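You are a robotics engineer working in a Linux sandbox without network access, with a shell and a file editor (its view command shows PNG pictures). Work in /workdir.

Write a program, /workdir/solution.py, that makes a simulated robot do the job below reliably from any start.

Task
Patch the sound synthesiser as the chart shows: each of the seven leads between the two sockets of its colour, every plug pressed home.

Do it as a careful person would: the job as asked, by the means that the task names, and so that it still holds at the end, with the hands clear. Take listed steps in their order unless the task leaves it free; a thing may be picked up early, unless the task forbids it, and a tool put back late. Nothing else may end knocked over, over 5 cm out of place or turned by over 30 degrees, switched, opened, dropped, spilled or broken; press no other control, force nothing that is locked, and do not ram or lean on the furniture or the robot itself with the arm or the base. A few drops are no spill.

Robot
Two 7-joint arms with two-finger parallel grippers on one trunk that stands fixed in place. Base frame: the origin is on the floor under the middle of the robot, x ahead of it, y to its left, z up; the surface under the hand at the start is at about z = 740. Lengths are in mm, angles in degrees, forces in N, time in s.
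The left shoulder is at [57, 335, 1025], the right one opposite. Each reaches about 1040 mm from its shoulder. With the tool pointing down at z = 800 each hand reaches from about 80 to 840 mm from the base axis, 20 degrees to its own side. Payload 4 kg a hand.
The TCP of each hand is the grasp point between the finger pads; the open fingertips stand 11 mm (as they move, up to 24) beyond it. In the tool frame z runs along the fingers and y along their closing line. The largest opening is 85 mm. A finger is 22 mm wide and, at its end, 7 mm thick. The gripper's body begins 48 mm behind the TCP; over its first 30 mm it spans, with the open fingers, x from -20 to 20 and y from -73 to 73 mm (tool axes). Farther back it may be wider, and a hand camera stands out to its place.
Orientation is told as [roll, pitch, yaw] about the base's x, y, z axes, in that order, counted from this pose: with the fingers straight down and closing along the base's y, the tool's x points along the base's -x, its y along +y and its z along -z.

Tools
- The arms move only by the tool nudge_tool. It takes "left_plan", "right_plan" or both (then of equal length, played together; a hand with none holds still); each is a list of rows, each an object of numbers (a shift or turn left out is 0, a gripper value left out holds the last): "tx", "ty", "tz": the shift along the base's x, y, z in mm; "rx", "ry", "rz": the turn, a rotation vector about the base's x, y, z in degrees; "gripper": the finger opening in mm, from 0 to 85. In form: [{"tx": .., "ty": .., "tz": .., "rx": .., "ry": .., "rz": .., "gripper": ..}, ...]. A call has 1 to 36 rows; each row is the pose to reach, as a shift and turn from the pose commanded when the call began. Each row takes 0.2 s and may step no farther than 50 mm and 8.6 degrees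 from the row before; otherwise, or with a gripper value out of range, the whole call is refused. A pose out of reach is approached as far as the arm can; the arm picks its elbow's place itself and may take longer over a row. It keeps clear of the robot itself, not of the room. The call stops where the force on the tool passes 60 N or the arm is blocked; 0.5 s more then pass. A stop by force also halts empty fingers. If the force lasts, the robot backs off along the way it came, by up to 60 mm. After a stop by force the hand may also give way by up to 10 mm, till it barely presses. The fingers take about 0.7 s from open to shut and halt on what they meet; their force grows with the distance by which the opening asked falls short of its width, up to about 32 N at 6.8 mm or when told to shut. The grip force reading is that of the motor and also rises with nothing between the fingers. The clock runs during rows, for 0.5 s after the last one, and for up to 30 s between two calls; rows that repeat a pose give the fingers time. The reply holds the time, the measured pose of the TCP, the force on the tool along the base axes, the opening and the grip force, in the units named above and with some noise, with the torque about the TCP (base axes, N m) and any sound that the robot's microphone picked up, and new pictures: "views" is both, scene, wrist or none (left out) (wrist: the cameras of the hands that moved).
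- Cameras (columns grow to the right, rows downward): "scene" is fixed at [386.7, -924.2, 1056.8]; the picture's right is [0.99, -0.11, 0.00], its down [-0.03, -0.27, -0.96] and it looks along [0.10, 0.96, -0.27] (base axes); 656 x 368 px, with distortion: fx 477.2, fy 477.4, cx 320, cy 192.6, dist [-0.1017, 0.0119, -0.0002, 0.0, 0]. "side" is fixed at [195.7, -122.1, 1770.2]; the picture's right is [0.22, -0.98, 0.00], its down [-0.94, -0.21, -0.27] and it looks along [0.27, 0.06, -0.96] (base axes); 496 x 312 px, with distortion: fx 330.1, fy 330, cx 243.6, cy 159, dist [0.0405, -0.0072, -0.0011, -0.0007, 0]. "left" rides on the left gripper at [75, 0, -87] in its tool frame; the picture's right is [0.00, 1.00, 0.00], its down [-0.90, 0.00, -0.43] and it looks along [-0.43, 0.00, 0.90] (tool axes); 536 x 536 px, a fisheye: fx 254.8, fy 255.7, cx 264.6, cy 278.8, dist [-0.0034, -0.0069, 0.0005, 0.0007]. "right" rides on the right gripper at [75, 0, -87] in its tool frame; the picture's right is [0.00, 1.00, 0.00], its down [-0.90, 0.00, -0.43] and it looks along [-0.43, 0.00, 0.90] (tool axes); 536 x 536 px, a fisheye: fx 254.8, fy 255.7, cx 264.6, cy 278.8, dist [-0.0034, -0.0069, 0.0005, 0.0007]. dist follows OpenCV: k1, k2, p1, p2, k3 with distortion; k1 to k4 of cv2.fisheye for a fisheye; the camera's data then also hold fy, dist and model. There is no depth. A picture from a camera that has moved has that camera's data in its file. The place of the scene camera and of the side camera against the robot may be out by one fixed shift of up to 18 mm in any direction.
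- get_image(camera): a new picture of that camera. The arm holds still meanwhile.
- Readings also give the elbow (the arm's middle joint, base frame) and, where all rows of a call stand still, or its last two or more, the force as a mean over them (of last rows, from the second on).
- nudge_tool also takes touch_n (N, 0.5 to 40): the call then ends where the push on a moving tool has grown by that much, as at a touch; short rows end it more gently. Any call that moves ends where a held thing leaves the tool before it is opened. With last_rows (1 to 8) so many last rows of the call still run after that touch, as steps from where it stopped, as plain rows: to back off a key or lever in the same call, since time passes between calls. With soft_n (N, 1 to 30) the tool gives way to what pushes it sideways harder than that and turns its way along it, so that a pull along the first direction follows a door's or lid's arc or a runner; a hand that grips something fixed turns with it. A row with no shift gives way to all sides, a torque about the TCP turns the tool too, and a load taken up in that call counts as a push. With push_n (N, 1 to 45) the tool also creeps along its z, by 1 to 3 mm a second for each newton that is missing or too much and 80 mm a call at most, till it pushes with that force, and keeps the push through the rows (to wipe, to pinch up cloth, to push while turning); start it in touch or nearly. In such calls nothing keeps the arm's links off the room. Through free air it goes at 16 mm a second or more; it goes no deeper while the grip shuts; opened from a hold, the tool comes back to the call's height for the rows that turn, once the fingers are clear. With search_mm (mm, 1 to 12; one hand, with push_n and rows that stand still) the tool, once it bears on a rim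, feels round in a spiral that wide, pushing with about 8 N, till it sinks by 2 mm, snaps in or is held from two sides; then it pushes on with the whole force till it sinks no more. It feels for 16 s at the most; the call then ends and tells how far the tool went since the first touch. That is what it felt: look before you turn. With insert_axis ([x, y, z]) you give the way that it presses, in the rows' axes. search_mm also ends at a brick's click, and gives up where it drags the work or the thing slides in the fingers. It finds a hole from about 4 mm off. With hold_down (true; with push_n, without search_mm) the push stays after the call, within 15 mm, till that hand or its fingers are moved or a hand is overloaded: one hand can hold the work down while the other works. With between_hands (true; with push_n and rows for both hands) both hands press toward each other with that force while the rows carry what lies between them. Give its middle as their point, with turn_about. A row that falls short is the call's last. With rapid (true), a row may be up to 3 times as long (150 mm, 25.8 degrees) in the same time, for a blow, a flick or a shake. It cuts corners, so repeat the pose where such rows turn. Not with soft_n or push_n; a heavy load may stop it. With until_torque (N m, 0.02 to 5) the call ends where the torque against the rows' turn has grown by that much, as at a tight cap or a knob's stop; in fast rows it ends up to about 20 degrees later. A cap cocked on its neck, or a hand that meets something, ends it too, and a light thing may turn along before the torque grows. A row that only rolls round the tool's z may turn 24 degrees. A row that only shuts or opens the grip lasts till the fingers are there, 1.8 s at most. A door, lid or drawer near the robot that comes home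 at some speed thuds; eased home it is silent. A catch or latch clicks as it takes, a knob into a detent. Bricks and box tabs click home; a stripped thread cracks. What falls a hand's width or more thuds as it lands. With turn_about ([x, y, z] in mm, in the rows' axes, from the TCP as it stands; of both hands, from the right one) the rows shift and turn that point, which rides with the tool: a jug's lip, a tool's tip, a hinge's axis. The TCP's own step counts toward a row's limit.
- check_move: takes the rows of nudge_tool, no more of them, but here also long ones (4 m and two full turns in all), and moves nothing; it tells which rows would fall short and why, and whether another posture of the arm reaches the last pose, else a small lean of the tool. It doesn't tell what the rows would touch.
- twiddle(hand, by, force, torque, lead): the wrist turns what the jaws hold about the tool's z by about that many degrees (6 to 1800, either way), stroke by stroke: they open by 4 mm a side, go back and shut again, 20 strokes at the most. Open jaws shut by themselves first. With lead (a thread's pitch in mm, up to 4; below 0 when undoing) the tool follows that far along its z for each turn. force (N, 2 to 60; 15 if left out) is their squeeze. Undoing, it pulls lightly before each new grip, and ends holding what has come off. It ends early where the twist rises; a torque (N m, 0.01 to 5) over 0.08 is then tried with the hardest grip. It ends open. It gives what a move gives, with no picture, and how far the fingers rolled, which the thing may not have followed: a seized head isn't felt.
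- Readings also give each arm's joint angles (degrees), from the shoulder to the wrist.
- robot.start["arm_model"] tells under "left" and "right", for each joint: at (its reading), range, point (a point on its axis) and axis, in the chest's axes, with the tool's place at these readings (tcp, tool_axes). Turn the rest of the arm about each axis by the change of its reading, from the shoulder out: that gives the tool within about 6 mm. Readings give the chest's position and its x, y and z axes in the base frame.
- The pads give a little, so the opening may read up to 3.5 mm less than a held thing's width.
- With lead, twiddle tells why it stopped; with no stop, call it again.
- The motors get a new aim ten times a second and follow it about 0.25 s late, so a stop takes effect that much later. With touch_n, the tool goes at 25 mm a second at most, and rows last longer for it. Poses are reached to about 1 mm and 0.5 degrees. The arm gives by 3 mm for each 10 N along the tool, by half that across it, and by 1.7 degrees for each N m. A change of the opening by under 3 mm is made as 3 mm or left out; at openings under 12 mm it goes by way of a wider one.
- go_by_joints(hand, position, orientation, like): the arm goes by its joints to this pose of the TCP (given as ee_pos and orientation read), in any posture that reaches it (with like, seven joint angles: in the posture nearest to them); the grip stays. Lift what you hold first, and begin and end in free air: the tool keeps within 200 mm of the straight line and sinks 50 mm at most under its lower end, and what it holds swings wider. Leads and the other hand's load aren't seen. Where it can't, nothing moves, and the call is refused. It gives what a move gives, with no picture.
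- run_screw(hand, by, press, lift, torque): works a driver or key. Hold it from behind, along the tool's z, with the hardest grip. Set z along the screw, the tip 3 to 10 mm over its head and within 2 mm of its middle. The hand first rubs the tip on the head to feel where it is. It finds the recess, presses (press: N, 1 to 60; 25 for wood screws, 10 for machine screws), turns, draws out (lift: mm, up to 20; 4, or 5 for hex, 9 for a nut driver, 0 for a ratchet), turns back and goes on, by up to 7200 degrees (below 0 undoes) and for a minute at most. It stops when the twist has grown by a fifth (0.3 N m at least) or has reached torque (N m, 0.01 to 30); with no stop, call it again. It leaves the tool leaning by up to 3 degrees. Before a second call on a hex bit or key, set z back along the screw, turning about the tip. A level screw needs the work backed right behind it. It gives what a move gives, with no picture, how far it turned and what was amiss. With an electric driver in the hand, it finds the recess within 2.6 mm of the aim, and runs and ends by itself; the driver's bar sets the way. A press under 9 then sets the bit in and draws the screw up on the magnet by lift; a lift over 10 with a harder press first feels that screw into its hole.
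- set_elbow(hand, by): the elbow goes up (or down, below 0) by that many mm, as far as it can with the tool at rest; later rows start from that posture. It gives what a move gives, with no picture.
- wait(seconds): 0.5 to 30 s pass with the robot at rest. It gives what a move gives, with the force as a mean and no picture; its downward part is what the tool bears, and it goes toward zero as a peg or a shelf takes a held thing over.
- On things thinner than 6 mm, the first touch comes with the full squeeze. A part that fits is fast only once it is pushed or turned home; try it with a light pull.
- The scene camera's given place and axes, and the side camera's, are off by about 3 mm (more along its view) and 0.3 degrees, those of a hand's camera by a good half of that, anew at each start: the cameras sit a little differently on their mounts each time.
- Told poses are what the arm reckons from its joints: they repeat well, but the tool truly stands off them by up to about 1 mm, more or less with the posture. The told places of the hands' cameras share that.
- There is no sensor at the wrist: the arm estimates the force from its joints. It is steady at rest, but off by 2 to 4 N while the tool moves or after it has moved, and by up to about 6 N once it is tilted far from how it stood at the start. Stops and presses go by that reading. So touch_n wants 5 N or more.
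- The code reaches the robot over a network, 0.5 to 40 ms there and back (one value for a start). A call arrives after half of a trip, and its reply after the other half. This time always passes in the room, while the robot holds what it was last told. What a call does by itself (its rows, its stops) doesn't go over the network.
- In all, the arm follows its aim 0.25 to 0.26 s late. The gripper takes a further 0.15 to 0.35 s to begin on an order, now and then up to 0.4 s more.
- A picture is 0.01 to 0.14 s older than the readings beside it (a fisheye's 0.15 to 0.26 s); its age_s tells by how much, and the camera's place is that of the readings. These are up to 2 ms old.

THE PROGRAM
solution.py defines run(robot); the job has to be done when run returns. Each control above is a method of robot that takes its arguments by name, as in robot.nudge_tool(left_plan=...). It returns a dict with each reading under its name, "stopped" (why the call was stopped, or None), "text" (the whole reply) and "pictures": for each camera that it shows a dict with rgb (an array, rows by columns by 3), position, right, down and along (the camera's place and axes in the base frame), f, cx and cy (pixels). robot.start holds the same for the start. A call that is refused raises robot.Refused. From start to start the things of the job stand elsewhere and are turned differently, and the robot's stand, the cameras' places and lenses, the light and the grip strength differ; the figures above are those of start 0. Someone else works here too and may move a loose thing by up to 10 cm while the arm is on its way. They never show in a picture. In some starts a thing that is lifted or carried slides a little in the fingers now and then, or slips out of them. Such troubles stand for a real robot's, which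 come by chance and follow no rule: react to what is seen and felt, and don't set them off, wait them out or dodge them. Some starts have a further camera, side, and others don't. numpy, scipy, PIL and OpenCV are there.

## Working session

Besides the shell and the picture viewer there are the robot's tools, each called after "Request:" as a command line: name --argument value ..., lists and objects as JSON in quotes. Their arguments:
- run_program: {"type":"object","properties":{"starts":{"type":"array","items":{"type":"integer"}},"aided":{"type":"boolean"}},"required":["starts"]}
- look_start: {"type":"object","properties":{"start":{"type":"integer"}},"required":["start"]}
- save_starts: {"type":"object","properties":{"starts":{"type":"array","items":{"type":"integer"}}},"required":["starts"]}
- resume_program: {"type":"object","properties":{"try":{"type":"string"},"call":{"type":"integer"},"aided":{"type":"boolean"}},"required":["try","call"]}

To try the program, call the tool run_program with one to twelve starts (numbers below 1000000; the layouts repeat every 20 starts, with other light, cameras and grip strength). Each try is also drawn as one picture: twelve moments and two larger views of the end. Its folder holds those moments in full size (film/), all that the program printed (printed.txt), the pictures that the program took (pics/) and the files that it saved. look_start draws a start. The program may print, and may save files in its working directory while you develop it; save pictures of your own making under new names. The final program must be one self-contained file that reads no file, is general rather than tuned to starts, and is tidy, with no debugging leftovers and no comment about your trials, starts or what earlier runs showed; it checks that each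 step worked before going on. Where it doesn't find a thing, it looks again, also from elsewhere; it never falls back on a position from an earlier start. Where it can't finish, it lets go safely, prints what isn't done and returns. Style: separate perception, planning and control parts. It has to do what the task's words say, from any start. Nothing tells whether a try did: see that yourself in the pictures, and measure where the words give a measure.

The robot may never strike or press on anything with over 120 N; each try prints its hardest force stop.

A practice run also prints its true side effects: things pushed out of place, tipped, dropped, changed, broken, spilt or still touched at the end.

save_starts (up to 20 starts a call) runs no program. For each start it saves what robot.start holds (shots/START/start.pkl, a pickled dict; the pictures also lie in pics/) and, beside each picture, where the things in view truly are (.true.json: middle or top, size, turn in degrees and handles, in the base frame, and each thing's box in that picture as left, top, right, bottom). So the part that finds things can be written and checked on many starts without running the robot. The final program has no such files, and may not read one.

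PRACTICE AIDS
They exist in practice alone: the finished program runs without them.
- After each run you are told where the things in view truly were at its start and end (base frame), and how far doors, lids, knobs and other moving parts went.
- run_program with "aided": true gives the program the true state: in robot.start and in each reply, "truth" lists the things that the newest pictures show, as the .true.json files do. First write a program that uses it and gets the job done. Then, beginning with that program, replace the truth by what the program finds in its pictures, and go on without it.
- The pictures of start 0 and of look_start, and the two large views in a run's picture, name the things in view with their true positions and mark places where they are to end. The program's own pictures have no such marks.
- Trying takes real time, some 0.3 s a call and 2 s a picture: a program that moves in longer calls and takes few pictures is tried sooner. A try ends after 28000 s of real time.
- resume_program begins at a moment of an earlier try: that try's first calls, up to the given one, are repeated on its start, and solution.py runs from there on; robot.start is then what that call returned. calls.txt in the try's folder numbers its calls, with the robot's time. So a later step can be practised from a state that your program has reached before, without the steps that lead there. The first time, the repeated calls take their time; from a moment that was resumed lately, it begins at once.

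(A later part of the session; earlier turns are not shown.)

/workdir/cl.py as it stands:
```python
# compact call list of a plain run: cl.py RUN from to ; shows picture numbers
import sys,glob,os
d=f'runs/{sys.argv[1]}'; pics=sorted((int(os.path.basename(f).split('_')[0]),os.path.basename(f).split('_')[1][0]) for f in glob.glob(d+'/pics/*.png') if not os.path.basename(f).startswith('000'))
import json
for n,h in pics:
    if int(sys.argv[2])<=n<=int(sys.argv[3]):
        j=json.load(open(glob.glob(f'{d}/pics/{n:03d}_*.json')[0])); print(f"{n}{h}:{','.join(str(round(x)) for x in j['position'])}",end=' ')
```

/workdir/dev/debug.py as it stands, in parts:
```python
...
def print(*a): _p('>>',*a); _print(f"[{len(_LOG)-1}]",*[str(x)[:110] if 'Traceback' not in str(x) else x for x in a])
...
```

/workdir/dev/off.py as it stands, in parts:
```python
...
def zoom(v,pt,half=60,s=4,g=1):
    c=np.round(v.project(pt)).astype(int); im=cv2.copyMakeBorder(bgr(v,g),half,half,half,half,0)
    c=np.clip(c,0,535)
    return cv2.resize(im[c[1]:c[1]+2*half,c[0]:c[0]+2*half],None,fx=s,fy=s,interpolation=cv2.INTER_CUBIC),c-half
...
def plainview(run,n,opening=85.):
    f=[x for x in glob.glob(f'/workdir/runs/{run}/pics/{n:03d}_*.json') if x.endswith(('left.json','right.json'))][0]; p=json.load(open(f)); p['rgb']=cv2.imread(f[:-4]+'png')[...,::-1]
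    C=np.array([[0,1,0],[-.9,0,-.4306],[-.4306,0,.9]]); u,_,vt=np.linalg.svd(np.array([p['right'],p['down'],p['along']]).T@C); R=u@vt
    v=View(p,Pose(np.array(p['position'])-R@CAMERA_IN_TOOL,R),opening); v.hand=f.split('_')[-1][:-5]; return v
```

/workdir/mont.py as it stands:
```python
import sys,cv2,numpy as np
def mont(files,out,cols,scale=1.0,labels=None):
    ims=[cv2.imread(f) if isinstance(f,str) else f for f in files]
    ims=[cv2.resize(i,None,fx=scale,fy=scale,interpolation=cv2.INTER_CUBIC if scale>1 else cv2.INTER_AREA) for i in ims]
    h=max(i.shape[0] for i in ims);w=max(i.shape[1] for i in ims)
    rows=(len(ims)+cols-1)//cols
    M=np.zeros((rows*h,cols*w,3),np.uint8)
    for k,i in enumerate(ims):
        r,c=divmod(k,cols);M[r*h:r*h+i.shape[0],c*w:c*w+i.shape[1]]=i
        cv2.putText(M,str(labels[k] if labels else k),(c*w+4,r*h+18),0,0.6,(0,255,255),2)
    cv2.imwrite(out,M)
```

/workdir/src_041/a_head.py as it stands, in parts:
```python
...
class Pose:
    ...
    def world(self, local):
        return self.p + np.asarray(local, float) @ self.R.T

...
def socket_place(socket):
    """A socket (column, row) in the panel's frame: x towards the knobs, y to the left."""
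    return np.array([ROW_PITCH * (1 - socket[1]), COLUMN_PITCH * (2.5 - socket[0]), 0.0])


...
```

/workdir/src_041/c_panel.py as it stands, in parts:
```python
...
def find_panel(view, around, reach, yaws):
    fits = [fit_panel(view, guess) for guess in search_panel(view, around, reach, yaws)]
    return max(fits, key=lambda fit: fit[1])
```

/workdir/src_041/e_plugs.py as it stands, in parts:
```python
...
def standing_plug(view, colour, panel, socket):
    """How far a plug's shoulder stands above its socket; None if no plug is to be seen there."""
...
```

Request:
run_program --starts '[115,66,69,73,76,78,79,80,90,94,105,135]'

```text
start 115: the program ran to its end; ended at 679 s after 515 calls; force stops 0; side effects: none; picture: runs/041_start115/film.png
truly, at the start (base frame, mm): red patch lead middle [572.0, 338.0, 744.0]; red plug middle [601.0, 237.0, 746.0], turned 30.0 degrees; red plug middle [642.0, 259.0, 746.0], turned 33.0 degrees; yellow patch lead middle [493.0, -375.0, 742.0]; yellow plug middle [518.0, -274.0, 746.0], turned 156.0 degrees; yellow plug middle [553.0, -291.0, 746.0], turned 154.0 degrees; green patch lead middle [473.0, 359.0, 742.0]; green plug middle [417.0, 272.0, 746.0], turned -21.0 degrees; green plug middle [456.0, 257.0, 746.0], turned -21.0 degrees; blue patch lead middle [665.0, -328.0, 742.0]; blue plug middle [665.0, -224.0, 746.0], turned -12.0 degrees; blue plug middle [706.0, -232.0, 746.0], turned -12.0 degrees; orange patch lead middle [433.0, -117.0, 742.0]; orange plug middle [391.0, -21.0, 746.0], turned -168.0 degrees; orange plug middle [432.0, -12.0, 746.0], turned -168.0 degrees; purple patch lead middle [577.0, 355.0, 743.0]
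truly, at the end (base frame, mm): red patch lead middle [628.0, 156.0, 833.0]; red plug middle [581.0, 100.0, 795.0], turned 137.0 degrees; red plug middle [579.0, 154.0, 795.0], turned -117.0 degrees; yellow patch lead middle [611.0, 107.0, 835.0]; yellow plug middle [582.0, 46.0, 795.0], turned 115.0 degrees; yellow plug middle [547.0, 99.0, 795.0], turned -103.0 degrees; green patch lead middle [580.0, 24.0, 838.0]; green plug middle [513.0, 98.0, 795.0], turned -113.0 degrees; green plug middle [551.0, -63.0, 795.0], turned 109.0 degrees; blue patch lead middle [597.0, 77.0, 840.0]; blue plug middle [549.0, -9.0, 795.0], turned 112.0 degrees; blue plug middle [545.0, 153.0, 795.0], turned -102.0 degrees; orange patch lead middle [611.0, 44.0, 816.0]; orange plug middle [583.0, -8.0, 795.0], turned 117.0 degrees; orange plug middle [548.0, 45.0, 795.0], turned -101.0 degrees; purple patch lead middle [597.0, -4.0, 834.0]
purple lead: the fingers came down on something
purple lead: the plug isn't where it was
All seven leads are patched.

start 66: the program ran to its end; ended at 615 s after 432 calls; force stops 0; side effects: none; picture: runs/041_start66/film.png
truly, at the start (base frame, mm): red patch lead middle [722.0, 164.0, 742.0]; red plug middle [656.0, 83.0, 746.0], turned 152.0 degrees; red plug middle [693.0, 64.0, 746.0], turned -28.0 degrees; yellow patch lead middle [445.0, -384.0, 742.0]; yellow plug middle [420.0, -281.0, 746.0], turned 160.0 degrees; yellow plug middle [459.0, -295.0, 746.0], turned -20.0 degrees; green patch lead middle [474.0, 192.0, 742.0]; green plug middle [429.0, 98.0, 746.0], turned -15.0 degrees; green plug middle [469.0, 88.0, 746.0], turned -15.0 degrees; blue patch lead middle [708.0, -401.0, 742.0]; blue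 plug middle [742.0, -303.0, 746.0], turned -31.0 degrees; blue plug middle [778.0, -324.0, 746.0], turned -31.0 degrees; orange patch lead middle [418.0, -114.0, 742.0]; orange plug middle [443.0, -13.0, 746.0], turned 155.0 degrees; orange plug middle [481.0, -31.0, 746.0], turned 155.0 degrees; purple patch lead middle [555.0, 215.0, 742.0]
truly, at the end (base frame, mm): red patch lead middle [672.0, -65.0, 803.0]; red plug middle [626.0, -32.0, 795.0], turned -115.0 degrees; red plug middle [624.0, -86.0, 795.0], turned 103.0 degrees; yellow patch lead middle [646.0, -81.0, 827.0]; yellow plug middle [623.0, -139.0, 795.0], turned -129.0 degrees; yellow plug middle [590.0, -84.0, 795.0], turned -57.0 degrees; green patch lead middle [619.0, -160.0, 839.0]; green plug middle [556.0, -83.0, 795.0], turned -105.0 degrees; green plug middle [585.0, -246.0, 795.0], turned 96.0 degrees; blue patch lead middle [637.0, -110.0, 827.0]; blue plug middle [587.0, -192.0, 795.0], turned 115.0 degrees; blue plug middle [592.0, -30.0, 795.0], turned -111.0 degrees; orange patch lead middle [652.0, -145.0, 817.0]; orange plug middle [621.0, -194.0, 795.0], turned 112.0 degrees; orange plug middle [589.0, -138.0, 795.0], turned -102.0 degrees; purple patch lead middle [634.0, -195.0, 829.0]
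All seven leads are patched.

start 69: the program ran to its end; ended at 709 s after 505 calls; force stops 0; side effects: none; picture: runs/041_start69/film.png
truly, at the start (base frame, mm): red patch lead middle [645.0, 184.0, 742.0]; red plug middle [641.0, 80.0, 746.0], turned -170.0 degrees; red plug middle [683.0, 87.0, 746.0], turned 10.0 degrees; yellow patch lead middle [463.0, -443.0, 742.0]; yellow plug middle [404.0, -357.0, 746.0], turned -157.0 degrees; yellow plug middle [442.0, -341.0, 746.0], turned -157.0 degrees; green patch lead middle [271.0, 243.0, 742.0]; green plug middle [289.0, 141.0, 746.0], turned 22.0 degrees; green plug middle [328.0, 156.0, 746.0], turned 21.0 degrees; blue patch lead middle [576.0, -464.0, 742.0]; blue plug middle [543.0, -365.0, 746.0], turned 7.0 degrees; blue plug middle [585.0, -360.0, 746.0], turned 7.0 degrees; orange patch lead middle [265.0, -172.0, 742.0]; orange plug middle [290.0, -70.0, 746.0], turned -26.0 degrees; orange plug middle [328.0, -89.0, 746.0], turned -26.0 degrees; purple patch lead middle [408.0, 232.0, 742.0]
truly, at the end (base frame, mm): red patch lead middle [535.0, -1.0, 806.0]; red plug middle [483.0, 25.0, 795.0], turned -105.0 degrees; red plug middle [490.0, -28.0, 795.0], turned 101.0 degrees; yellow patch lead middle [524.0, -31.0, 820.0]; yellow plug middle [497.0, -82.0, 795.0], turned 118.0 degrees; yellow plug middle [456.0, -33.0, 795.0], turned -106.0 degrees; green patch lead middle [500.0, -107.0, 837.0]; green plug middle [423.0, -37.0, 795.0], turned -109.0 degrees; green plug middle [478.0, -193.0, 795.0], turned 70.0 degrees; blue patch lead middle [508.0, -55.0, 829.0]; blue plug middle [471.0, -140.0, 795.0], turned 103.0 degrees; blue plug middle [449.0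, 21.0, 795.0], turned -138.0 degrees; orange patch lead middle [530.0, -77.0, 827.0]; orange plug middle [505.0, -135.0, 795.0], turned 119.0 degrees; orange plug middle [464.0, -86.0, 795.0], turned -106.0 degrees; purple patch lead middle [518.0, -134.0, 828.0]
blue lead: the pin didn't go into its socket
All seven leads are patched.

start 73: the program ran to its end; ended at 615 s after 453 calls; force stops 0; side effects: none; picture: runs/041_start73/film.png
truly, at the start (base frame, mm): red patch lead middle [616.0, 232.0, 742.0]; red plug middle [602.0, 128.0, 746.0], turned -176.0 degrees; red plug middle [644.0, 132.0, 746.0], turned 4.0 degrees; yellow patch lead middle [422.0, -451.0, 742.0]; yellow plug middle [391.0, -352.0, 746.0], turned -174.0 degrees; yellow plug middle [433.0, -347.0, 746.0], turned -174.0 degrees; green patch lead middle [214.0, 255.0, 742.0]; green plug middle [237.0, 153.0, 746.0], turned 25.0 degrees; green plug middle [275.0, 170.0, 746.0], turned 24.0 degrees; blue patch lead middle [579.0, -465.0, 742.0]; blue plug middle [521.0, -378.0, 746.0], turned 22.0 degrees; blue plug middle [560.0, -363.0, 746.0], turned 22.0 degrees; orange patch lead middle [369.0, -104.0, 742.0]; orange plug middle [319.0, -17.0, 746.0], turned -153.0 degrees; orange plug middle [356.0, 2.0, 746.0], turned 28.0 degrees; purple patch lead middle [377.0, 280.0, 742.0]
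truly, at the end (base frame, mm): red patch lead middle [545.0, 0.0, 806.0]; red plug middle [496.0, 30.0, 795.0], turned -109.0 degrees; red plug middle [497.0, -24.0, 795.0], turned 102.0 degrees; yellow patch lead middle [530.0, -26.0, 825.0]; yellow plug middle [499.0, -78.0, 795.0], turned 126.0 degrees; yellow plug middle [463.0, -25.0, 795.0], turned -116.0 degrees; green patch lead middle [500.0, -103.0, 837.0]; green plug middle [429.0, -26.0, 795.0], turned -119.0 degrees; green plug middle [468.0, -187.0, 795.0], turned 74.0 degrees; blue patch lead middle [514.0, -47.0, 832.0]; blue plug middle [466.0, -133.0, 795.0], turned 108.0 degrees; blue plug middle [462.0, 29.0, 795.0], turned -100.0 degrees; orange patch lead middle [529.0, -85.0, 813.0]; orange plug middle [500.0, -132.0, 795.0], turned 117.0 degrees; orange plug middle [465.0, -79.0, 795.0], turned -110.0 degrees; purple patch lead middle [512.0, -131.0, 820.0]
All seven leads are patched.

start 76: the program ran to its end; ended at 616 s after 451 calls; force stops 0; side effects: none; picture: runs/041_start76/film.png
truly, at the start (base frame, mm): red patch lead middle [627.0, 319.0, 742.0]; red plug middle [558.0, 241.0, 746.0], turned 150.0 degrees; red plug middle [594.0, 220.0, 746.0], turned -30.0 degrees; yellow patch lead middle [433.0, -382.0, 742.0]; yellow plug middle [435.0, -277.0, 746.0], turned 168.0 degrees; yellow plug middle [476.0, -288.0, 746.0], turned -14.0 degrees; green patch lead middle [368.0, 227.0, 742.0]; green plug middle [361.0, 123.0, 746.0], turned 8.0 degrees; green plug middle [402.0, 129.0, 746.0], turned 7.0 degrees; blue patch lead middle [574.0, -438.0, 742.0]; blue plug middle [552.0, -336.0, 746.0], turned 0.0 degrees; blue plug middle [594.0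, -336.0, 746.0], turned 1.0 degrees; orange patch lead middle [390.0, -177.0, 742.0]; orange plug middle [349.0, -86.0, 746.0], turned -163.0 degrees; orange plug middle [389.0, -74.0, 746.0], turned 17.0 degrees; purple patch lead middle [435.0, 296.0, 742.0]
truly, at the end (base frame, mm): red patch lead middle [604.0, 51.0, 806.0]; red plug middle [556.0, 82.0, 795.0], turned -108.0 degrees; red plug middle [556.0, 28.0, 795.0], turned 99.0 degrees; yellow patch lead middle [590.0, 23.0, 821.0]; yellow plug middle [556.0, -26.0, 795.0], turned 104.0 degrees; yellow plug middle [522.0, 28.0, 795.0], turned -95.0 degrees; green patch lead middle [553.0, -48.0, 834.0]; green plug middle [488.0, 27.0, 795.0], turned -111.0 degrees; green plug middle [523.0, -134.0, 795.0], turned 103.0 degrees; blue patch lead middle [571.0, 4.0, 831.0]; blue plug middle [522.0, -80.0, 795.0], turned 117.0 degrees; blue plug middle [522.0, 82.0, 795.0], turned -102.0 degrees; orange patch lead middle [590.0, -30.0, 825.0]; orange plug middle [557.0, -80.0, 795.0], turned 118.0 degrees; orange plug middle [522.0, -26.0, 795.0], turned -119.0 degrees; purple patch lead middle [568.0, -80.0, 829.0]
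All seven leads are patched.

start 78: the program ran to its end; ended at 629 s after 466 calls; force stops 0; side effects: none; picture: runs/041_start78/film.png
truly, at the start (base frame, mm): red patch lead middle [822.0, 192.0, 742.0]; red plug middle [743.0, 124.0, 746.0], turned 143.0 degrees; red plug middle [776.0, 98.0, 746.0], turned -37.0 degrees; yellow patch lead middle [508.0, -466.0, 742.0]; yellow plug middle [495.0, -363.0, 746.0], turned 175.0 degrees; yellow plug middle [537.0, -366.0, 746.0], turned 175.0 degrees; green patch lead middle [410.0, 229.0, 742.0]; green plug middle [382.0, 129.0, 746.0], turned -4.0 degrees; green plug middle [423.0, 126.0, 746.0], turned -4.0 degrees; blue patch lead middle [691.0, -450.0, 742.0]; blue plug middle [628.0, -368.0, 746.0], turned 25.0 degrees; blue plug middle [666.0, -350.0, 746.0], turned 26.0 degrees; orange patch lead middle [400.0, -93.0, 742.0]; orange plug middle [379.0, 9.0, 746.0], turned 180.0 degrees; orange plug middle [421.0, 9.0, 746.0], turned 180.0 degrees; purple patch lead middle [620.0, 232.0, 742.0]
truly, at the end (base frame, mm): red patch lead middle [658.0, -20.0, 801.0]; red plug middle [612.0, 18.0, 795.0], turned -105.0 degrees; red plug middle [608.0, -35.0, 795.0], turned 100.0 degrees; yellow patch lead middle [637.0, -32.0, 822.0]; yellow plug middle [605.0, -89.0, 795.0], turned 115.0 degrees; yellow plug middle [574.0, -33.0, 795.0], turned -102.0 degrees; green patch lead middle [599.0, -109.0, 834.0]; green plug middle [540.0, -31.0, 795.0], turned -113.0 degrees; green plug middle [564.0, -195.0, 795.0], turned 108.0 degrees; blue patch lead middle [621.0, -59.0, 829.0]; blue plug middle [567.0, -141.0, 795.0], turned 117.0 degrees; blue plug middle [578.0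, 21.0, 795.0], turned -103.0 degrees; orange patch lead middle [634.0, -94.0, 816.0]; orange plug middle [601.0, -143.0, 795.0], turned 114.0 degrees; orange plug middle [571.0, -87.0, 795.0], turned -99.0 degrees; purple patch lead middle [613.0, -143.0, 828.0]
All seven leads are patched.

start 79: the program ran to its end; ended at 631 s after 460 calls; force stops 0; side effects: none; picture: runs/041_start79/film.png
truly, at the start (base frame, mm): red patch lead middle [614.0, 229.0, 742.0]; red plug middle [576.0, 132.0, 746.0], turned 170.0 degrees; red plug middle [618.0, 125.0, 746.0], turned -10.0 degrees; yellow patch lead middle [509.0, -521.0, 742.0]; yellow plug middle [470.0, -424.0, 746.0], turned -170.0 degrees; yellow plug middle [511.0, -417.0, 746.0], turned -170.0 degrees; green patch lead middle [318.0, 145.0, 742.0]; green plug middle [346.0, 45.0, 746.0], turned 27.0 degrees; green plug middle [383.0, 64.0, 746.0], turned 27.0 degrees; blue patch lead middle [622.0, -526.0, 742.0]; blue plug middle [572.0, -435.0, 746.0], turned 17.0 degrees; blue plug middle [612.0, -423.0, 746.0], turned 17.0 degrees; orange patch lead middle [368.0, -152.0, 742.0]; orange plug middle [328.0, -56.0, 746.0], turned -169.0 degrees; orange plug middle [369.0, -48.0, 746.0], turned -169.0 degrees; purple patch lead middle [436.0, 175.0, 742.0]
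truly, at the end (base frame, mm): red patch lead middle [635.0, -59.0, 806.0]; red plug middle [591.0, -25.0, 795.0], turned -110.0 degrees; red plug middle [584.0, -79.0, 795.0], turned 103.0 degrees; yellow patch lead middle [616.0, -86.0, 821.0]; yellow plug middle [578.0, -133.0, 795.0], turned 112.0 degrees; yellow plug middle [551.0, -75.0, 795.0], turned -104.0 degrees; green patch lead middle [573.0, -153.0, 835.0]; green plug middle [517.0, -71.0, 795.0], turned -115.0 degrees; green plug middle [532.0, -236.0, 795.0], turned 109.0 degrees; blue patch lead middle [596.0, -103.0, 830.0]; blue plug middle [538.0, -182.0, 795.0], turned 112.0 degrees; blue plug middle [557.0, -21.0, 795.0], turned -102.0 degrees; orange patch lead middle [611.0, -136.0, 827.0]; orange plug middle [572.0, -186.0, 795.0], turned 109.0 degrees; orange plug middle [544.0, -129.0, 795.0], turned -95.0 degrees; purple patch lead middle [584.0, -186.0, 832.0]
All seven leads are patched.

start 80: the program ran to its end; ended at 643 s after 461 calls; force stops 0; side effects: none; picture: runs/041_start80/film.png
truly, at the start (base frame, mm): red patch lead middle [713.0, 309.0, 742.0]; red plug middle [663.0, 217.0, 746.0], turned 163.0 degrees; red plug middle [703.0, 205.0, 746.0], turned -17.0 degrees; yellow patch lead middle [485.0, -284.0, 742.0]; yellow plug middle [406.0, -216.0, 746.0], turned -142.0 degrees; yellow plug middle [439.0, -191.0, 746.0], turned -142.0 degrees; green patch lead middle [504.0, 291.0, 742.0]; green plug middle [437.0, 211.0, 746.0], turned -28.0 degrees; green plug middle [474.0, 191.0, 746.0], turned -29.0 degrees; blue patch lead middle [586.0, -404.0, 742.0]; blue plug middle [597.0, -300.0, 746.0], turned -18.0 degrees; blue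 plug middle [637.0, -313.0, 746.0], turned -18.0 degrees; orange patch lead middle [368.0, -31.0, 742.0]; orange plug middle [386.0, 72.0, 746.0], turned -22.0 degrees; orange plug middle [425.0, 56.0, 746.0], turned -22.0 degrees; purple patch lead middle [587.0, 324.0, 742.0]
truly, at the end (base frame, mm): red patch lead middle [645.0, 35.0, 806.0]; red plug middle [597.0, 67.0, 795.0], turned -114.0 degrees; red plug middle [596.0, 13.0, 795.0], turned 104.0 degrees; yellow patch lead middle [630.0, 8.0, 822.0]; yellow plug middle [596.0, -41.0, 795.0], turned 109.0 degrees; yellow plug middle [562.0, 14.0, 795.0], turned -102.0 degrees; green patch lead middle [593.0, -62.0, 835.0]; green plug middle [528.0, 14.0, 795.0], turned -116.0 degrees; green plug middle [560.0, -148.0, 795.0], turned 110.0 degrees; blue patch lead middle [611.0, -11.0, 831.0]; blue plug middle [561.0, -94.0, 795.0], turned 111.0 degrees; blue plug middle [563.0, 68.0, 795.0], turned -107.0 degrees; orange patch lead middle [628.0, -40.0, 828.0]; orange plug middle [595.0, -95.0, 795.0], turned 114.0 degrees; orange plug middle [562.0, -40.0, 795.0], turned -103.0 degrees; purple patch lead middle [607.0, -95.0, 831.0]
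All seven leads are patched.

start 90: the program ran to its end; ended at 633 s after 461 calls; force stops 0; side effects: none; picture: runs/041_start90/film.png
truly, at the start (base frame, mm): red patch lead middle [561.0, 314.0, 742.0]; red plug middle [543.0, 212.0, 746.0], turned -179.0 degrees; red plug middle [585.0, 213.0, 746.0], turned 1.0 degrees; yellow patch lead middle [388.0, -408.0, 742.0]; yellow plug middle [413.0, -306.0, 746.0], turned 154.0 degrees; yellow plug middle [450.0, -325.0, 746.0], turned 154.0 degrees; green patch lead middle [370.0, 208.0, 742.0]; green plug middle [293.0, 138.0, 746.0], turned -37.0 degrees; green plug middle [327.0, 113.0, 746.0], turned -37.0 degrees; blue patch lead middle [545.0, -433.0, 742.0]; blue plug middle [512.0, -334.0, 746.0], turned 6.0 degrees; blue plug middle [554.0, -329.0, 746.0], turned 6.0 degrees; orange patch lead middle [321.0, -141.0, 742.0]; orange plug middle [291.0, -41.0, 746.0], turned -175.0 degrees; orange plug middle [333.0, -38.0, 746.0], turned -175.0 degrees; purple patch lead middle [411.0, 254.0, 744.0]
truly, at the end (base frame, mm): red patch lead middle [554.0, 41.0, 810.0]; red plug middle [503.0, 74.0, 795.0], turned -112.0 degrees; red plug middle [503.0, 20.0, 795.0], turned 100.0 degrees; yellow patch lead middle [534.0, 23.0, 830.0]; yellow plug middle [503.0, -34.0, 795.0], turned 116.0 degrees; yellow plug middle [469.0, 20.0, 795.0], turned -104.0 degrees; green patch lead middle [502.0, -56.0, 838.0]; green plug middle [435.0, 20.0, 795.0], turned -109.0 degrees; green plug middle [470.0, -142.0, 795.0], turned 92.0 degrees; blue patch lead middle [518.0, -3.0, 837.0]; blue plug middle [469.0, -88.0, 795.0], turned 115.0 degrees; blue plug middle [469.0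, 74.0, 795.0], turned -107.0 degrees; orange patch lead middle [535.0, -31.0, 833.0]; orange plug middle [503.0, -88.0, 795.0], turned 112.0 degrees; orange plug middle [469.0, -34.0, 795.0], turned -99.0 degrees; purple patch lead middle [517.0, -89.0, 833.0]
All seven leads are patched.

start 94: the program ran to its end; ended at 620 s after 459 calls; force stops 0; side effects: none; picture: runs/041_start94/film.png
truly, at the start (base frame, mm): red patch lead middle [710.0, 207.0, 742.0]; red plug middle [696.0, 103.0, 746.0], turned -176.0 degrees; red plug middle [738.0, 106.0, 746.0], turned 4.0 degrees; yellow patch lead middle [498.0, -451.0, 742.0]; yellow plug middle [467.0, -351.0, 746.0], turned -175.0 degrees; yellow plug middle [509.0, -347.0, 746.0], turned -175.0 degrees; green patch lead middle [445.0, 317.0, 744.0]; green plug middle [409.0, 218.0, 746.0], turned -8.0 degrees; green plug middle [451.0, 214.0, 746.0], turned 0.0 degrees; blue patch lead middle [626.0, -442.0, 742.0]; blue plug middle [622.0, -338.0, 746.0], turned -10.0 degrees; blue plug middle [663.0, -345.0, 746.0], turned -9.0 degrees; orange patch lead middle [413.0, -227.0, 742.0]; orange plug middle [346.0, -147.0, 746.0], turned -152.0 degrees; orange plug middle [383.0, -127.0, 746.0], turned -152.0 degrees; purple patch lead middle [480.0, 261.0, 742.0]
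truly, at the end (base frame, mm): red patch lead middle [633.0, 2.0, 808.0]; red plug middle [587.0, 36.0, 795.0], turned -116.0 degrees; red plug middle [583.0, -18.0, 795.0], turned 119.0 degrees; yellow patch lead middle [595.0, -74.0, 824.0]; yellow plug middle [549.0, -15.0, 795.0], turned -128.0 degrees; yellow plug middle [579.0, -71.0, 795.0], turned 109.0 degrees; green patch lead middle [575.0, -92.0, 838.0]; green plug middle [515.0, -12.0, 795.0], turned -107.0 degrees; green plug middle [537.0, -177.0, 795.0], turned 106.0 degrees; blue patch lead middle [595.0, -45.0, 835.0]; blue plug middle [541.0, -123.0, 795.0], turned 108.0 degrees; blue plug middle [553.0, 39.0, 795.0], turned -98.0 degrees; orange patch lead middle [609.0, -68.0, 830.0]; orange plug middle [575.0, -125.0, 795.0], turned 121.0 degrees; orange plug middle [545.0, -69.0, 795.0], turned -106.0 degrees; purple patch lead middle [588.0, -127.0, 834.0]
All seven leads are patched.

start 105: the program ran to its end; ended at 645 s after 476 calls; force stops 0; side effects: none; picture: runs/041_start105/film.png
truly, at the start (base frame, mm): red patch lead middle [480.0, 235.0, 743.0]; red plug middle [532.0, 140.0, 746.0], turned 73.0 degrees; red plug middle [563.0, 175.0, 746.0], turned 132.0 degrees; yellow patch lead middle [417.0, -344.0, 742.0]; yellow plug middle [355.0, -261.0, 746.0], turned -155.0 degrees; yellow plug middle [393.0, -243.0, 746.0], turned -155.0 degrees; green patch lead middle [312.0, 262.0, 742.0]; green plug middle [278.0, 164.0, 746.0], turned -7.0 degrees; green plug middle [320.0, 158.0, 746.0], turned -7.0 degrees; blue patch lead middle [589.0, -440.0, 742.0]; blue plug middle [557.0, -341.0, 746.0], turned 6.0 degrees; blue plug middle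 [599.0, -336.0, 746.0], turned 6.0 degrees; orange patch lead middle [379.0, -184.0, 742.0]; orange plug middle [354.0, -108.0, 746.0], turned -141.0 degrees; orange plug middle [386.0, -82.0, 746.0], turned 40.0 degrees; purple patch lead middle [495.0, 222.0, 744.0]
truly, at the end (base frame, mm): red patch lead middle [587.0, -4.0, 806.0]; red plug middle [541.0, 29.0, 795.0], turned -110.0 degrees; red plug middle [538.0, -25.0, 795.0], turned 110.0 degrees; yellow patch lead middle [571.0, -29.0, 825.0]; yellow plug middle [534.0, -79.0, 795.0], turned 105.0 degrees; yellow plug middle [504.0, -23.0, 795.0], turned -92.0 degrees; green patch lead middle [532.0, -101.0, 836.0]; green plug middle [470.0, -21.0, 795.0], turned -112.0 degrees; green plug middle [493.0, -185.0, 795.0], turned 87.0 degrees; blue patch lead middle [551.0, -49.0, 832.0]; blue plug middle [497.0, -131.0, 795.0], turned 116.0 degrees; blue plug middle [507.0, 31.0, 795.0], turned -103.0 degrees; orange patch lead middle [510.0, -76.0, 811.0]; orange plug middle [531.0, -133.0, 795.0], turned 170.0 degrees; orange plug middle [500.0, -77.0, 795.0], turned 174.0 degrees; purple patch lead middle [543.0, -134.0, 833.0]
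All seven leads are patched.

start 135: the program ran to its end; ended at 744 s after 558 calls; force stops 0; side effects: none; picture: runs/041_start135/film.png
truly, at the start (base frame, mm): red patch lead middle [572.0, 337.0, 744.0]; red plug middle [601.0, 237.0, 746.0], turned 30.0 degrees; red plug middle [642.0, 259.0, 746.0], turned 33.0 degrees; yellow patch lead middle [492.0, -375.0, 742.0]; yellow plug middle [518.0, -274.0, 746.0], turned 156.0 degrees; yellow plug middle [553.0, -291.0, 746.0], turned 154.0 degrees; green patch lead middle [473.0, 359.0, 742.0]; green plug middle [417.0, 272.0, 746.0], turned -21.0 degrees; green plug middle [456.0, 256.0, 746.0], turned -21.0 degrees; blue patch lead middle [665.0, -328.0, 742.0]; blue plug middle [665.0, -224.0, 746.0], turned -12.0 degrees; blue plug middle [706.0, -232.0, 746.0], turned -12.0 degrees; orange patch lead middle [433.0, -117.0, 742.0]; orange plug middle [391.0, -21.0, 746.0], turned -168.0 degrees; orange plug middle [432.0, -13.0, 746.0], turned -168.0 degrees; purple patch lead middle [577.0, 355.0, 743.0]
truly, at the end (base frame, mm): red patch lead middle [633.0, 148.0, 844.0]; red plug middle [581.0, 100.0, 795.0], turned 137.0 degrees; red plug middle [579.0, 154.0, 795.0], turned -112.0 degrees; yellow patch lead middle [611.0, 107.0, 839.0]; yellow plug middle [582.0, 46.0, 795.0], turned 109.0 degrees; yellow plug middle [547.0, 99.0, 795.0], turned -100.0 degrees; green patch lead middle [580.0, 20.0, 843.0]; green plug middle [513.0, 98.0, 795.0], turned -108.0 degrees; green plug middle [551.0, -63.0, 795.0], turned 104.0 degrees; blue patch lead middle [596.0, 76.0, 844.0]; blue plug middle [549.0, -9.0, 795.0], turned 115.0 degrees; blue plug middle [545.0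, 153.0, 795.0], turned -107.0 degrees; orange patch lead middle [613.0, 43.0, 817.0]; orange plug middle [583.0, -8.0, 795.0], turned 116.0 degrees; orange plug middle [548.0, 45.0, 795.0], turned -99.0 degrees; purple patch lead middle [556.0, -71.0, 822.0]
purple lead: the plug isn't where it was
purple lead: the plug isn't where it was
purple lead: the left fingers missed, and shut to 0.0 mm
purple lead: no part of the lead lies within reach
purple lead: the left fingers missed, and shut to 0.8 mm
purple lead: the plug isn't where it was
purple lead: the fingers came down on something
white lead: a plug doesn't snap home, so it is put in again
All seven leads are patched.
```

```bash
cd /workdir; python3 dev/ends.py 041; md5sum solution.py runs/041_start135/solution.py; grep -nE "open\(|pickle|truth|import os|\.json" solution.py; grep -n "print(" solution.py
```

```text
6eb62beb1098db7b8fa84ccddb87bc7f  solution.py
6eb62beb1098db7b8fa84ccddb87bc7f  runs/041_start135/solution.py
2041:                print(f"{colour} lead: {setback}")
2111:            print(f"Stopped: {setback}")
2112:    print(job.report())
```

View /workdir/v/a.png

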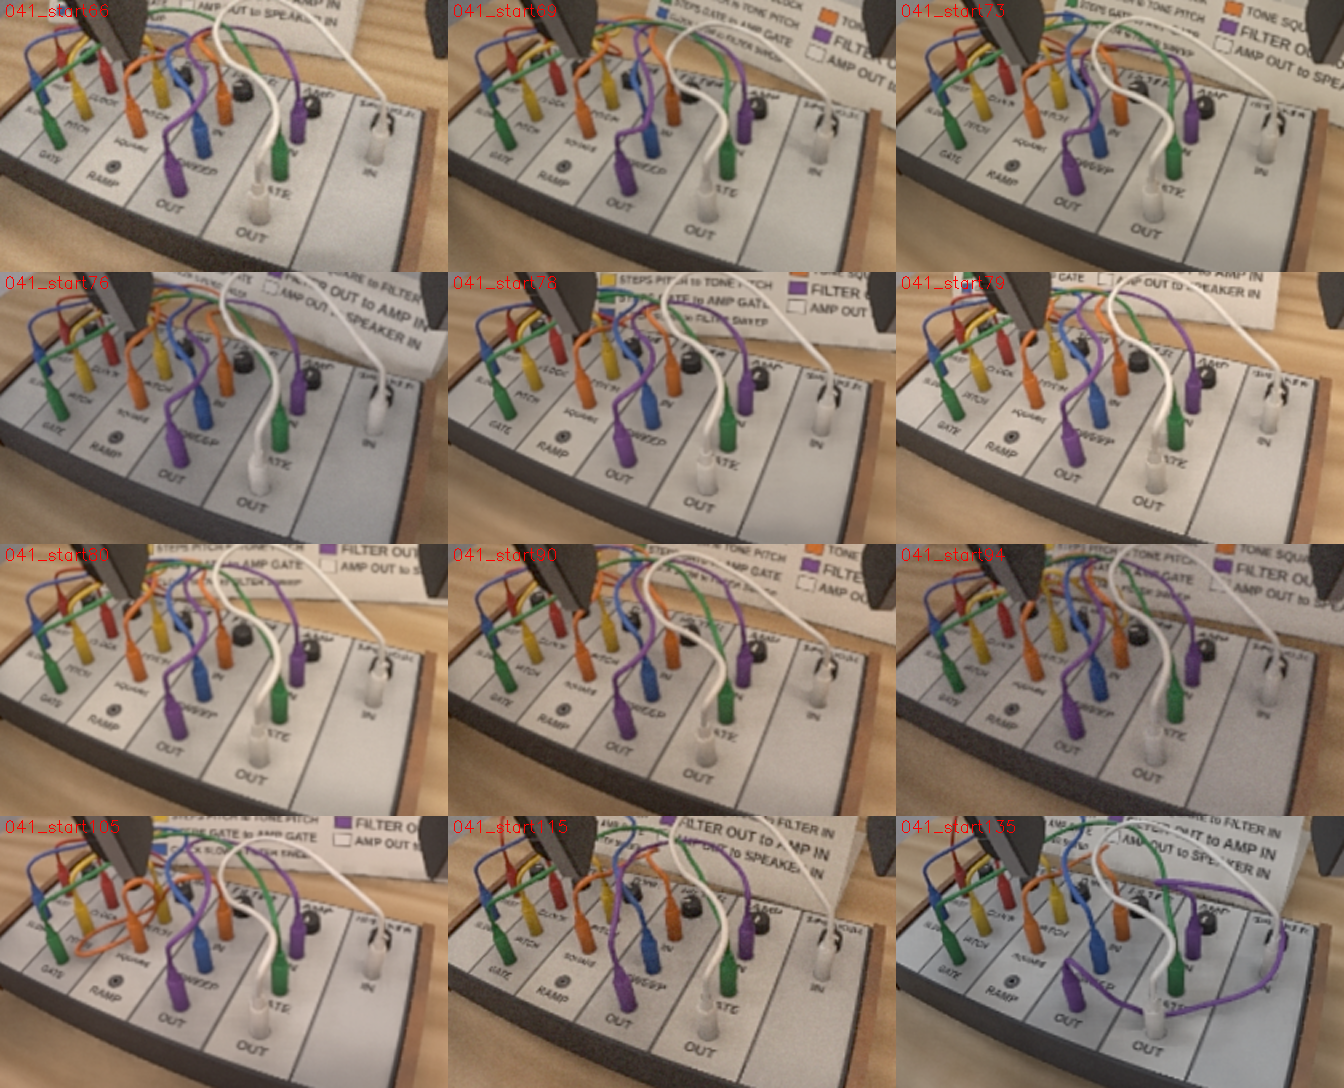

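```bash
cd /workdir; cat > /tmp/z135.py <<'E'
exec(open('/workdir/dev/off.py').read())
run='041_start135'
N=sorted(int(os.path.basename(f).split('_')[0]) for f in glob.glob(f'runs/{run}/pics/*.json') if f.endswith(('left.json','right.json')))
rows=[]
for n in N[-6:]:
    v=plainview(run,n)
    pan,q=find_panel(v,(548.,18.),30.,np.arange(-6.,7.,2.))
    print(n,v.hand,round(q,2),[(c,s,standing_plug(v,c,pan,s)) for c,s in (('purple',(3,2)),('purple',(4,0)),('white',(4,2)),('white',(5,0)))])
    if v.hand=='right': rows.append(np.hstack([zoom(v,pan.world(socket_place(s)+(0,0,10)),32,5,0.7)[0][::-1,::-1] for s in ((3,2),(4,0),(4,2),(5,0))]))
cv2.imwrite('v/b.png',np.vstack(rows))
E
python3 /tmp/z135.py; python3 cl.py 041_start135 300 420 | fold -w 220
```

```text
591 left 0.79 [('purple', (3, 2), 0.0), ('purple', (4, 0), None), ('white', (4, 2), 5.933841353378707), ('white', (5, 0), 2.8509818485979994)]
600 left 0.74 [('purple', (3, 2), 0.5), ('purple', (4, 0), None), ('white', (4, 2), 0.0), ('white', (5, 0), 0.0)]
602 left 0.81 [('purple', (3, 2), 1.0), ('purple', (4, 0), 0.5), ('white', (4, 2), 0.0), ('white', (5, 0), 0.5376480480797556)]
603 right 0.82 [('purple', (3, 2), -0.5), ('purple', (4, 0), -0.5), ('white', (4, 2), 0.0), ('white', (5, 0), 0.0)]
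605 left 0.76 [('purple', (3, 2), 0.0), ('purple', (4, 0), None), ('white', (4, 2), 0.0), ('white', (5, 0), 0.0)]
606 right 0.72 [('purple', (3, 2), 0.5), ('purple', (4, 0), 0.5), ('white', (4, 2), 0.0), ('white', (5, 0), 0.0)]
301l:540,238,983 303l:500,217,893 305l:462,308,1073 306r:462,-272,1073 309l:620,279,983 317l:462,308,1073 318r:463,-272,1073 320l:393,128,1063 321r:393,-92,1063 323l:582,348,1102 324r:583,-311,1103 326l:383,417,1094 327r
:383,-382,1094 329l:463,307,1073 330r:464,-270,1073 333l:623,280,983 341l:462,308,1072 342r:463,-271,1073 344l:541,240,983 346l:498,223,893 348l:462,309,1073 349r:463,-271,1074 351l:541,240,983 354l:496,224,893 363l:462,
307,1073 364r:462,-270,1073 366l:620,278,983 374r:372,-13,1008 376r:372,-13,1008 378r:255,112,976 380r:255,112,976 383r:338,127,902 385l:372,49,1008 387l:372,49,1008 390l:372,49,1008 392l:372,49,1008 394l:244,-95,976 396
l:244,-95,976 398l:244,-95,976 400l:244,-95,976 403l:313,-80,900 407r:466,-102,863 413r:466,-103,863 418r:464,-103,860 
```

View /workdir/v/b.png

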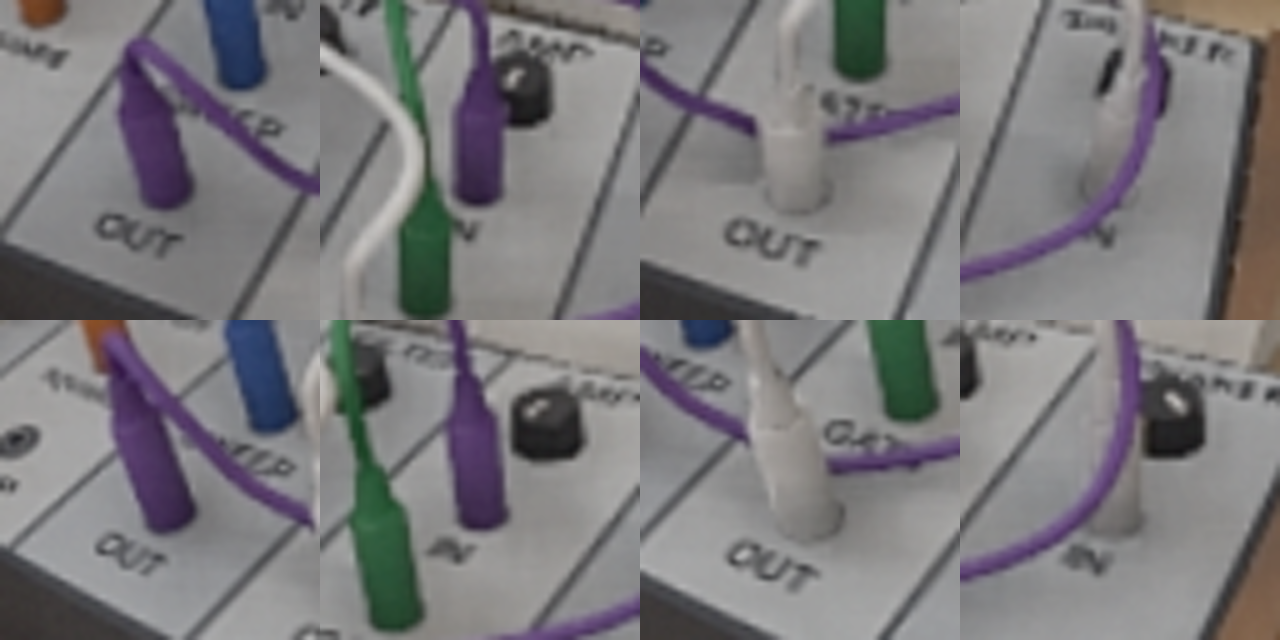

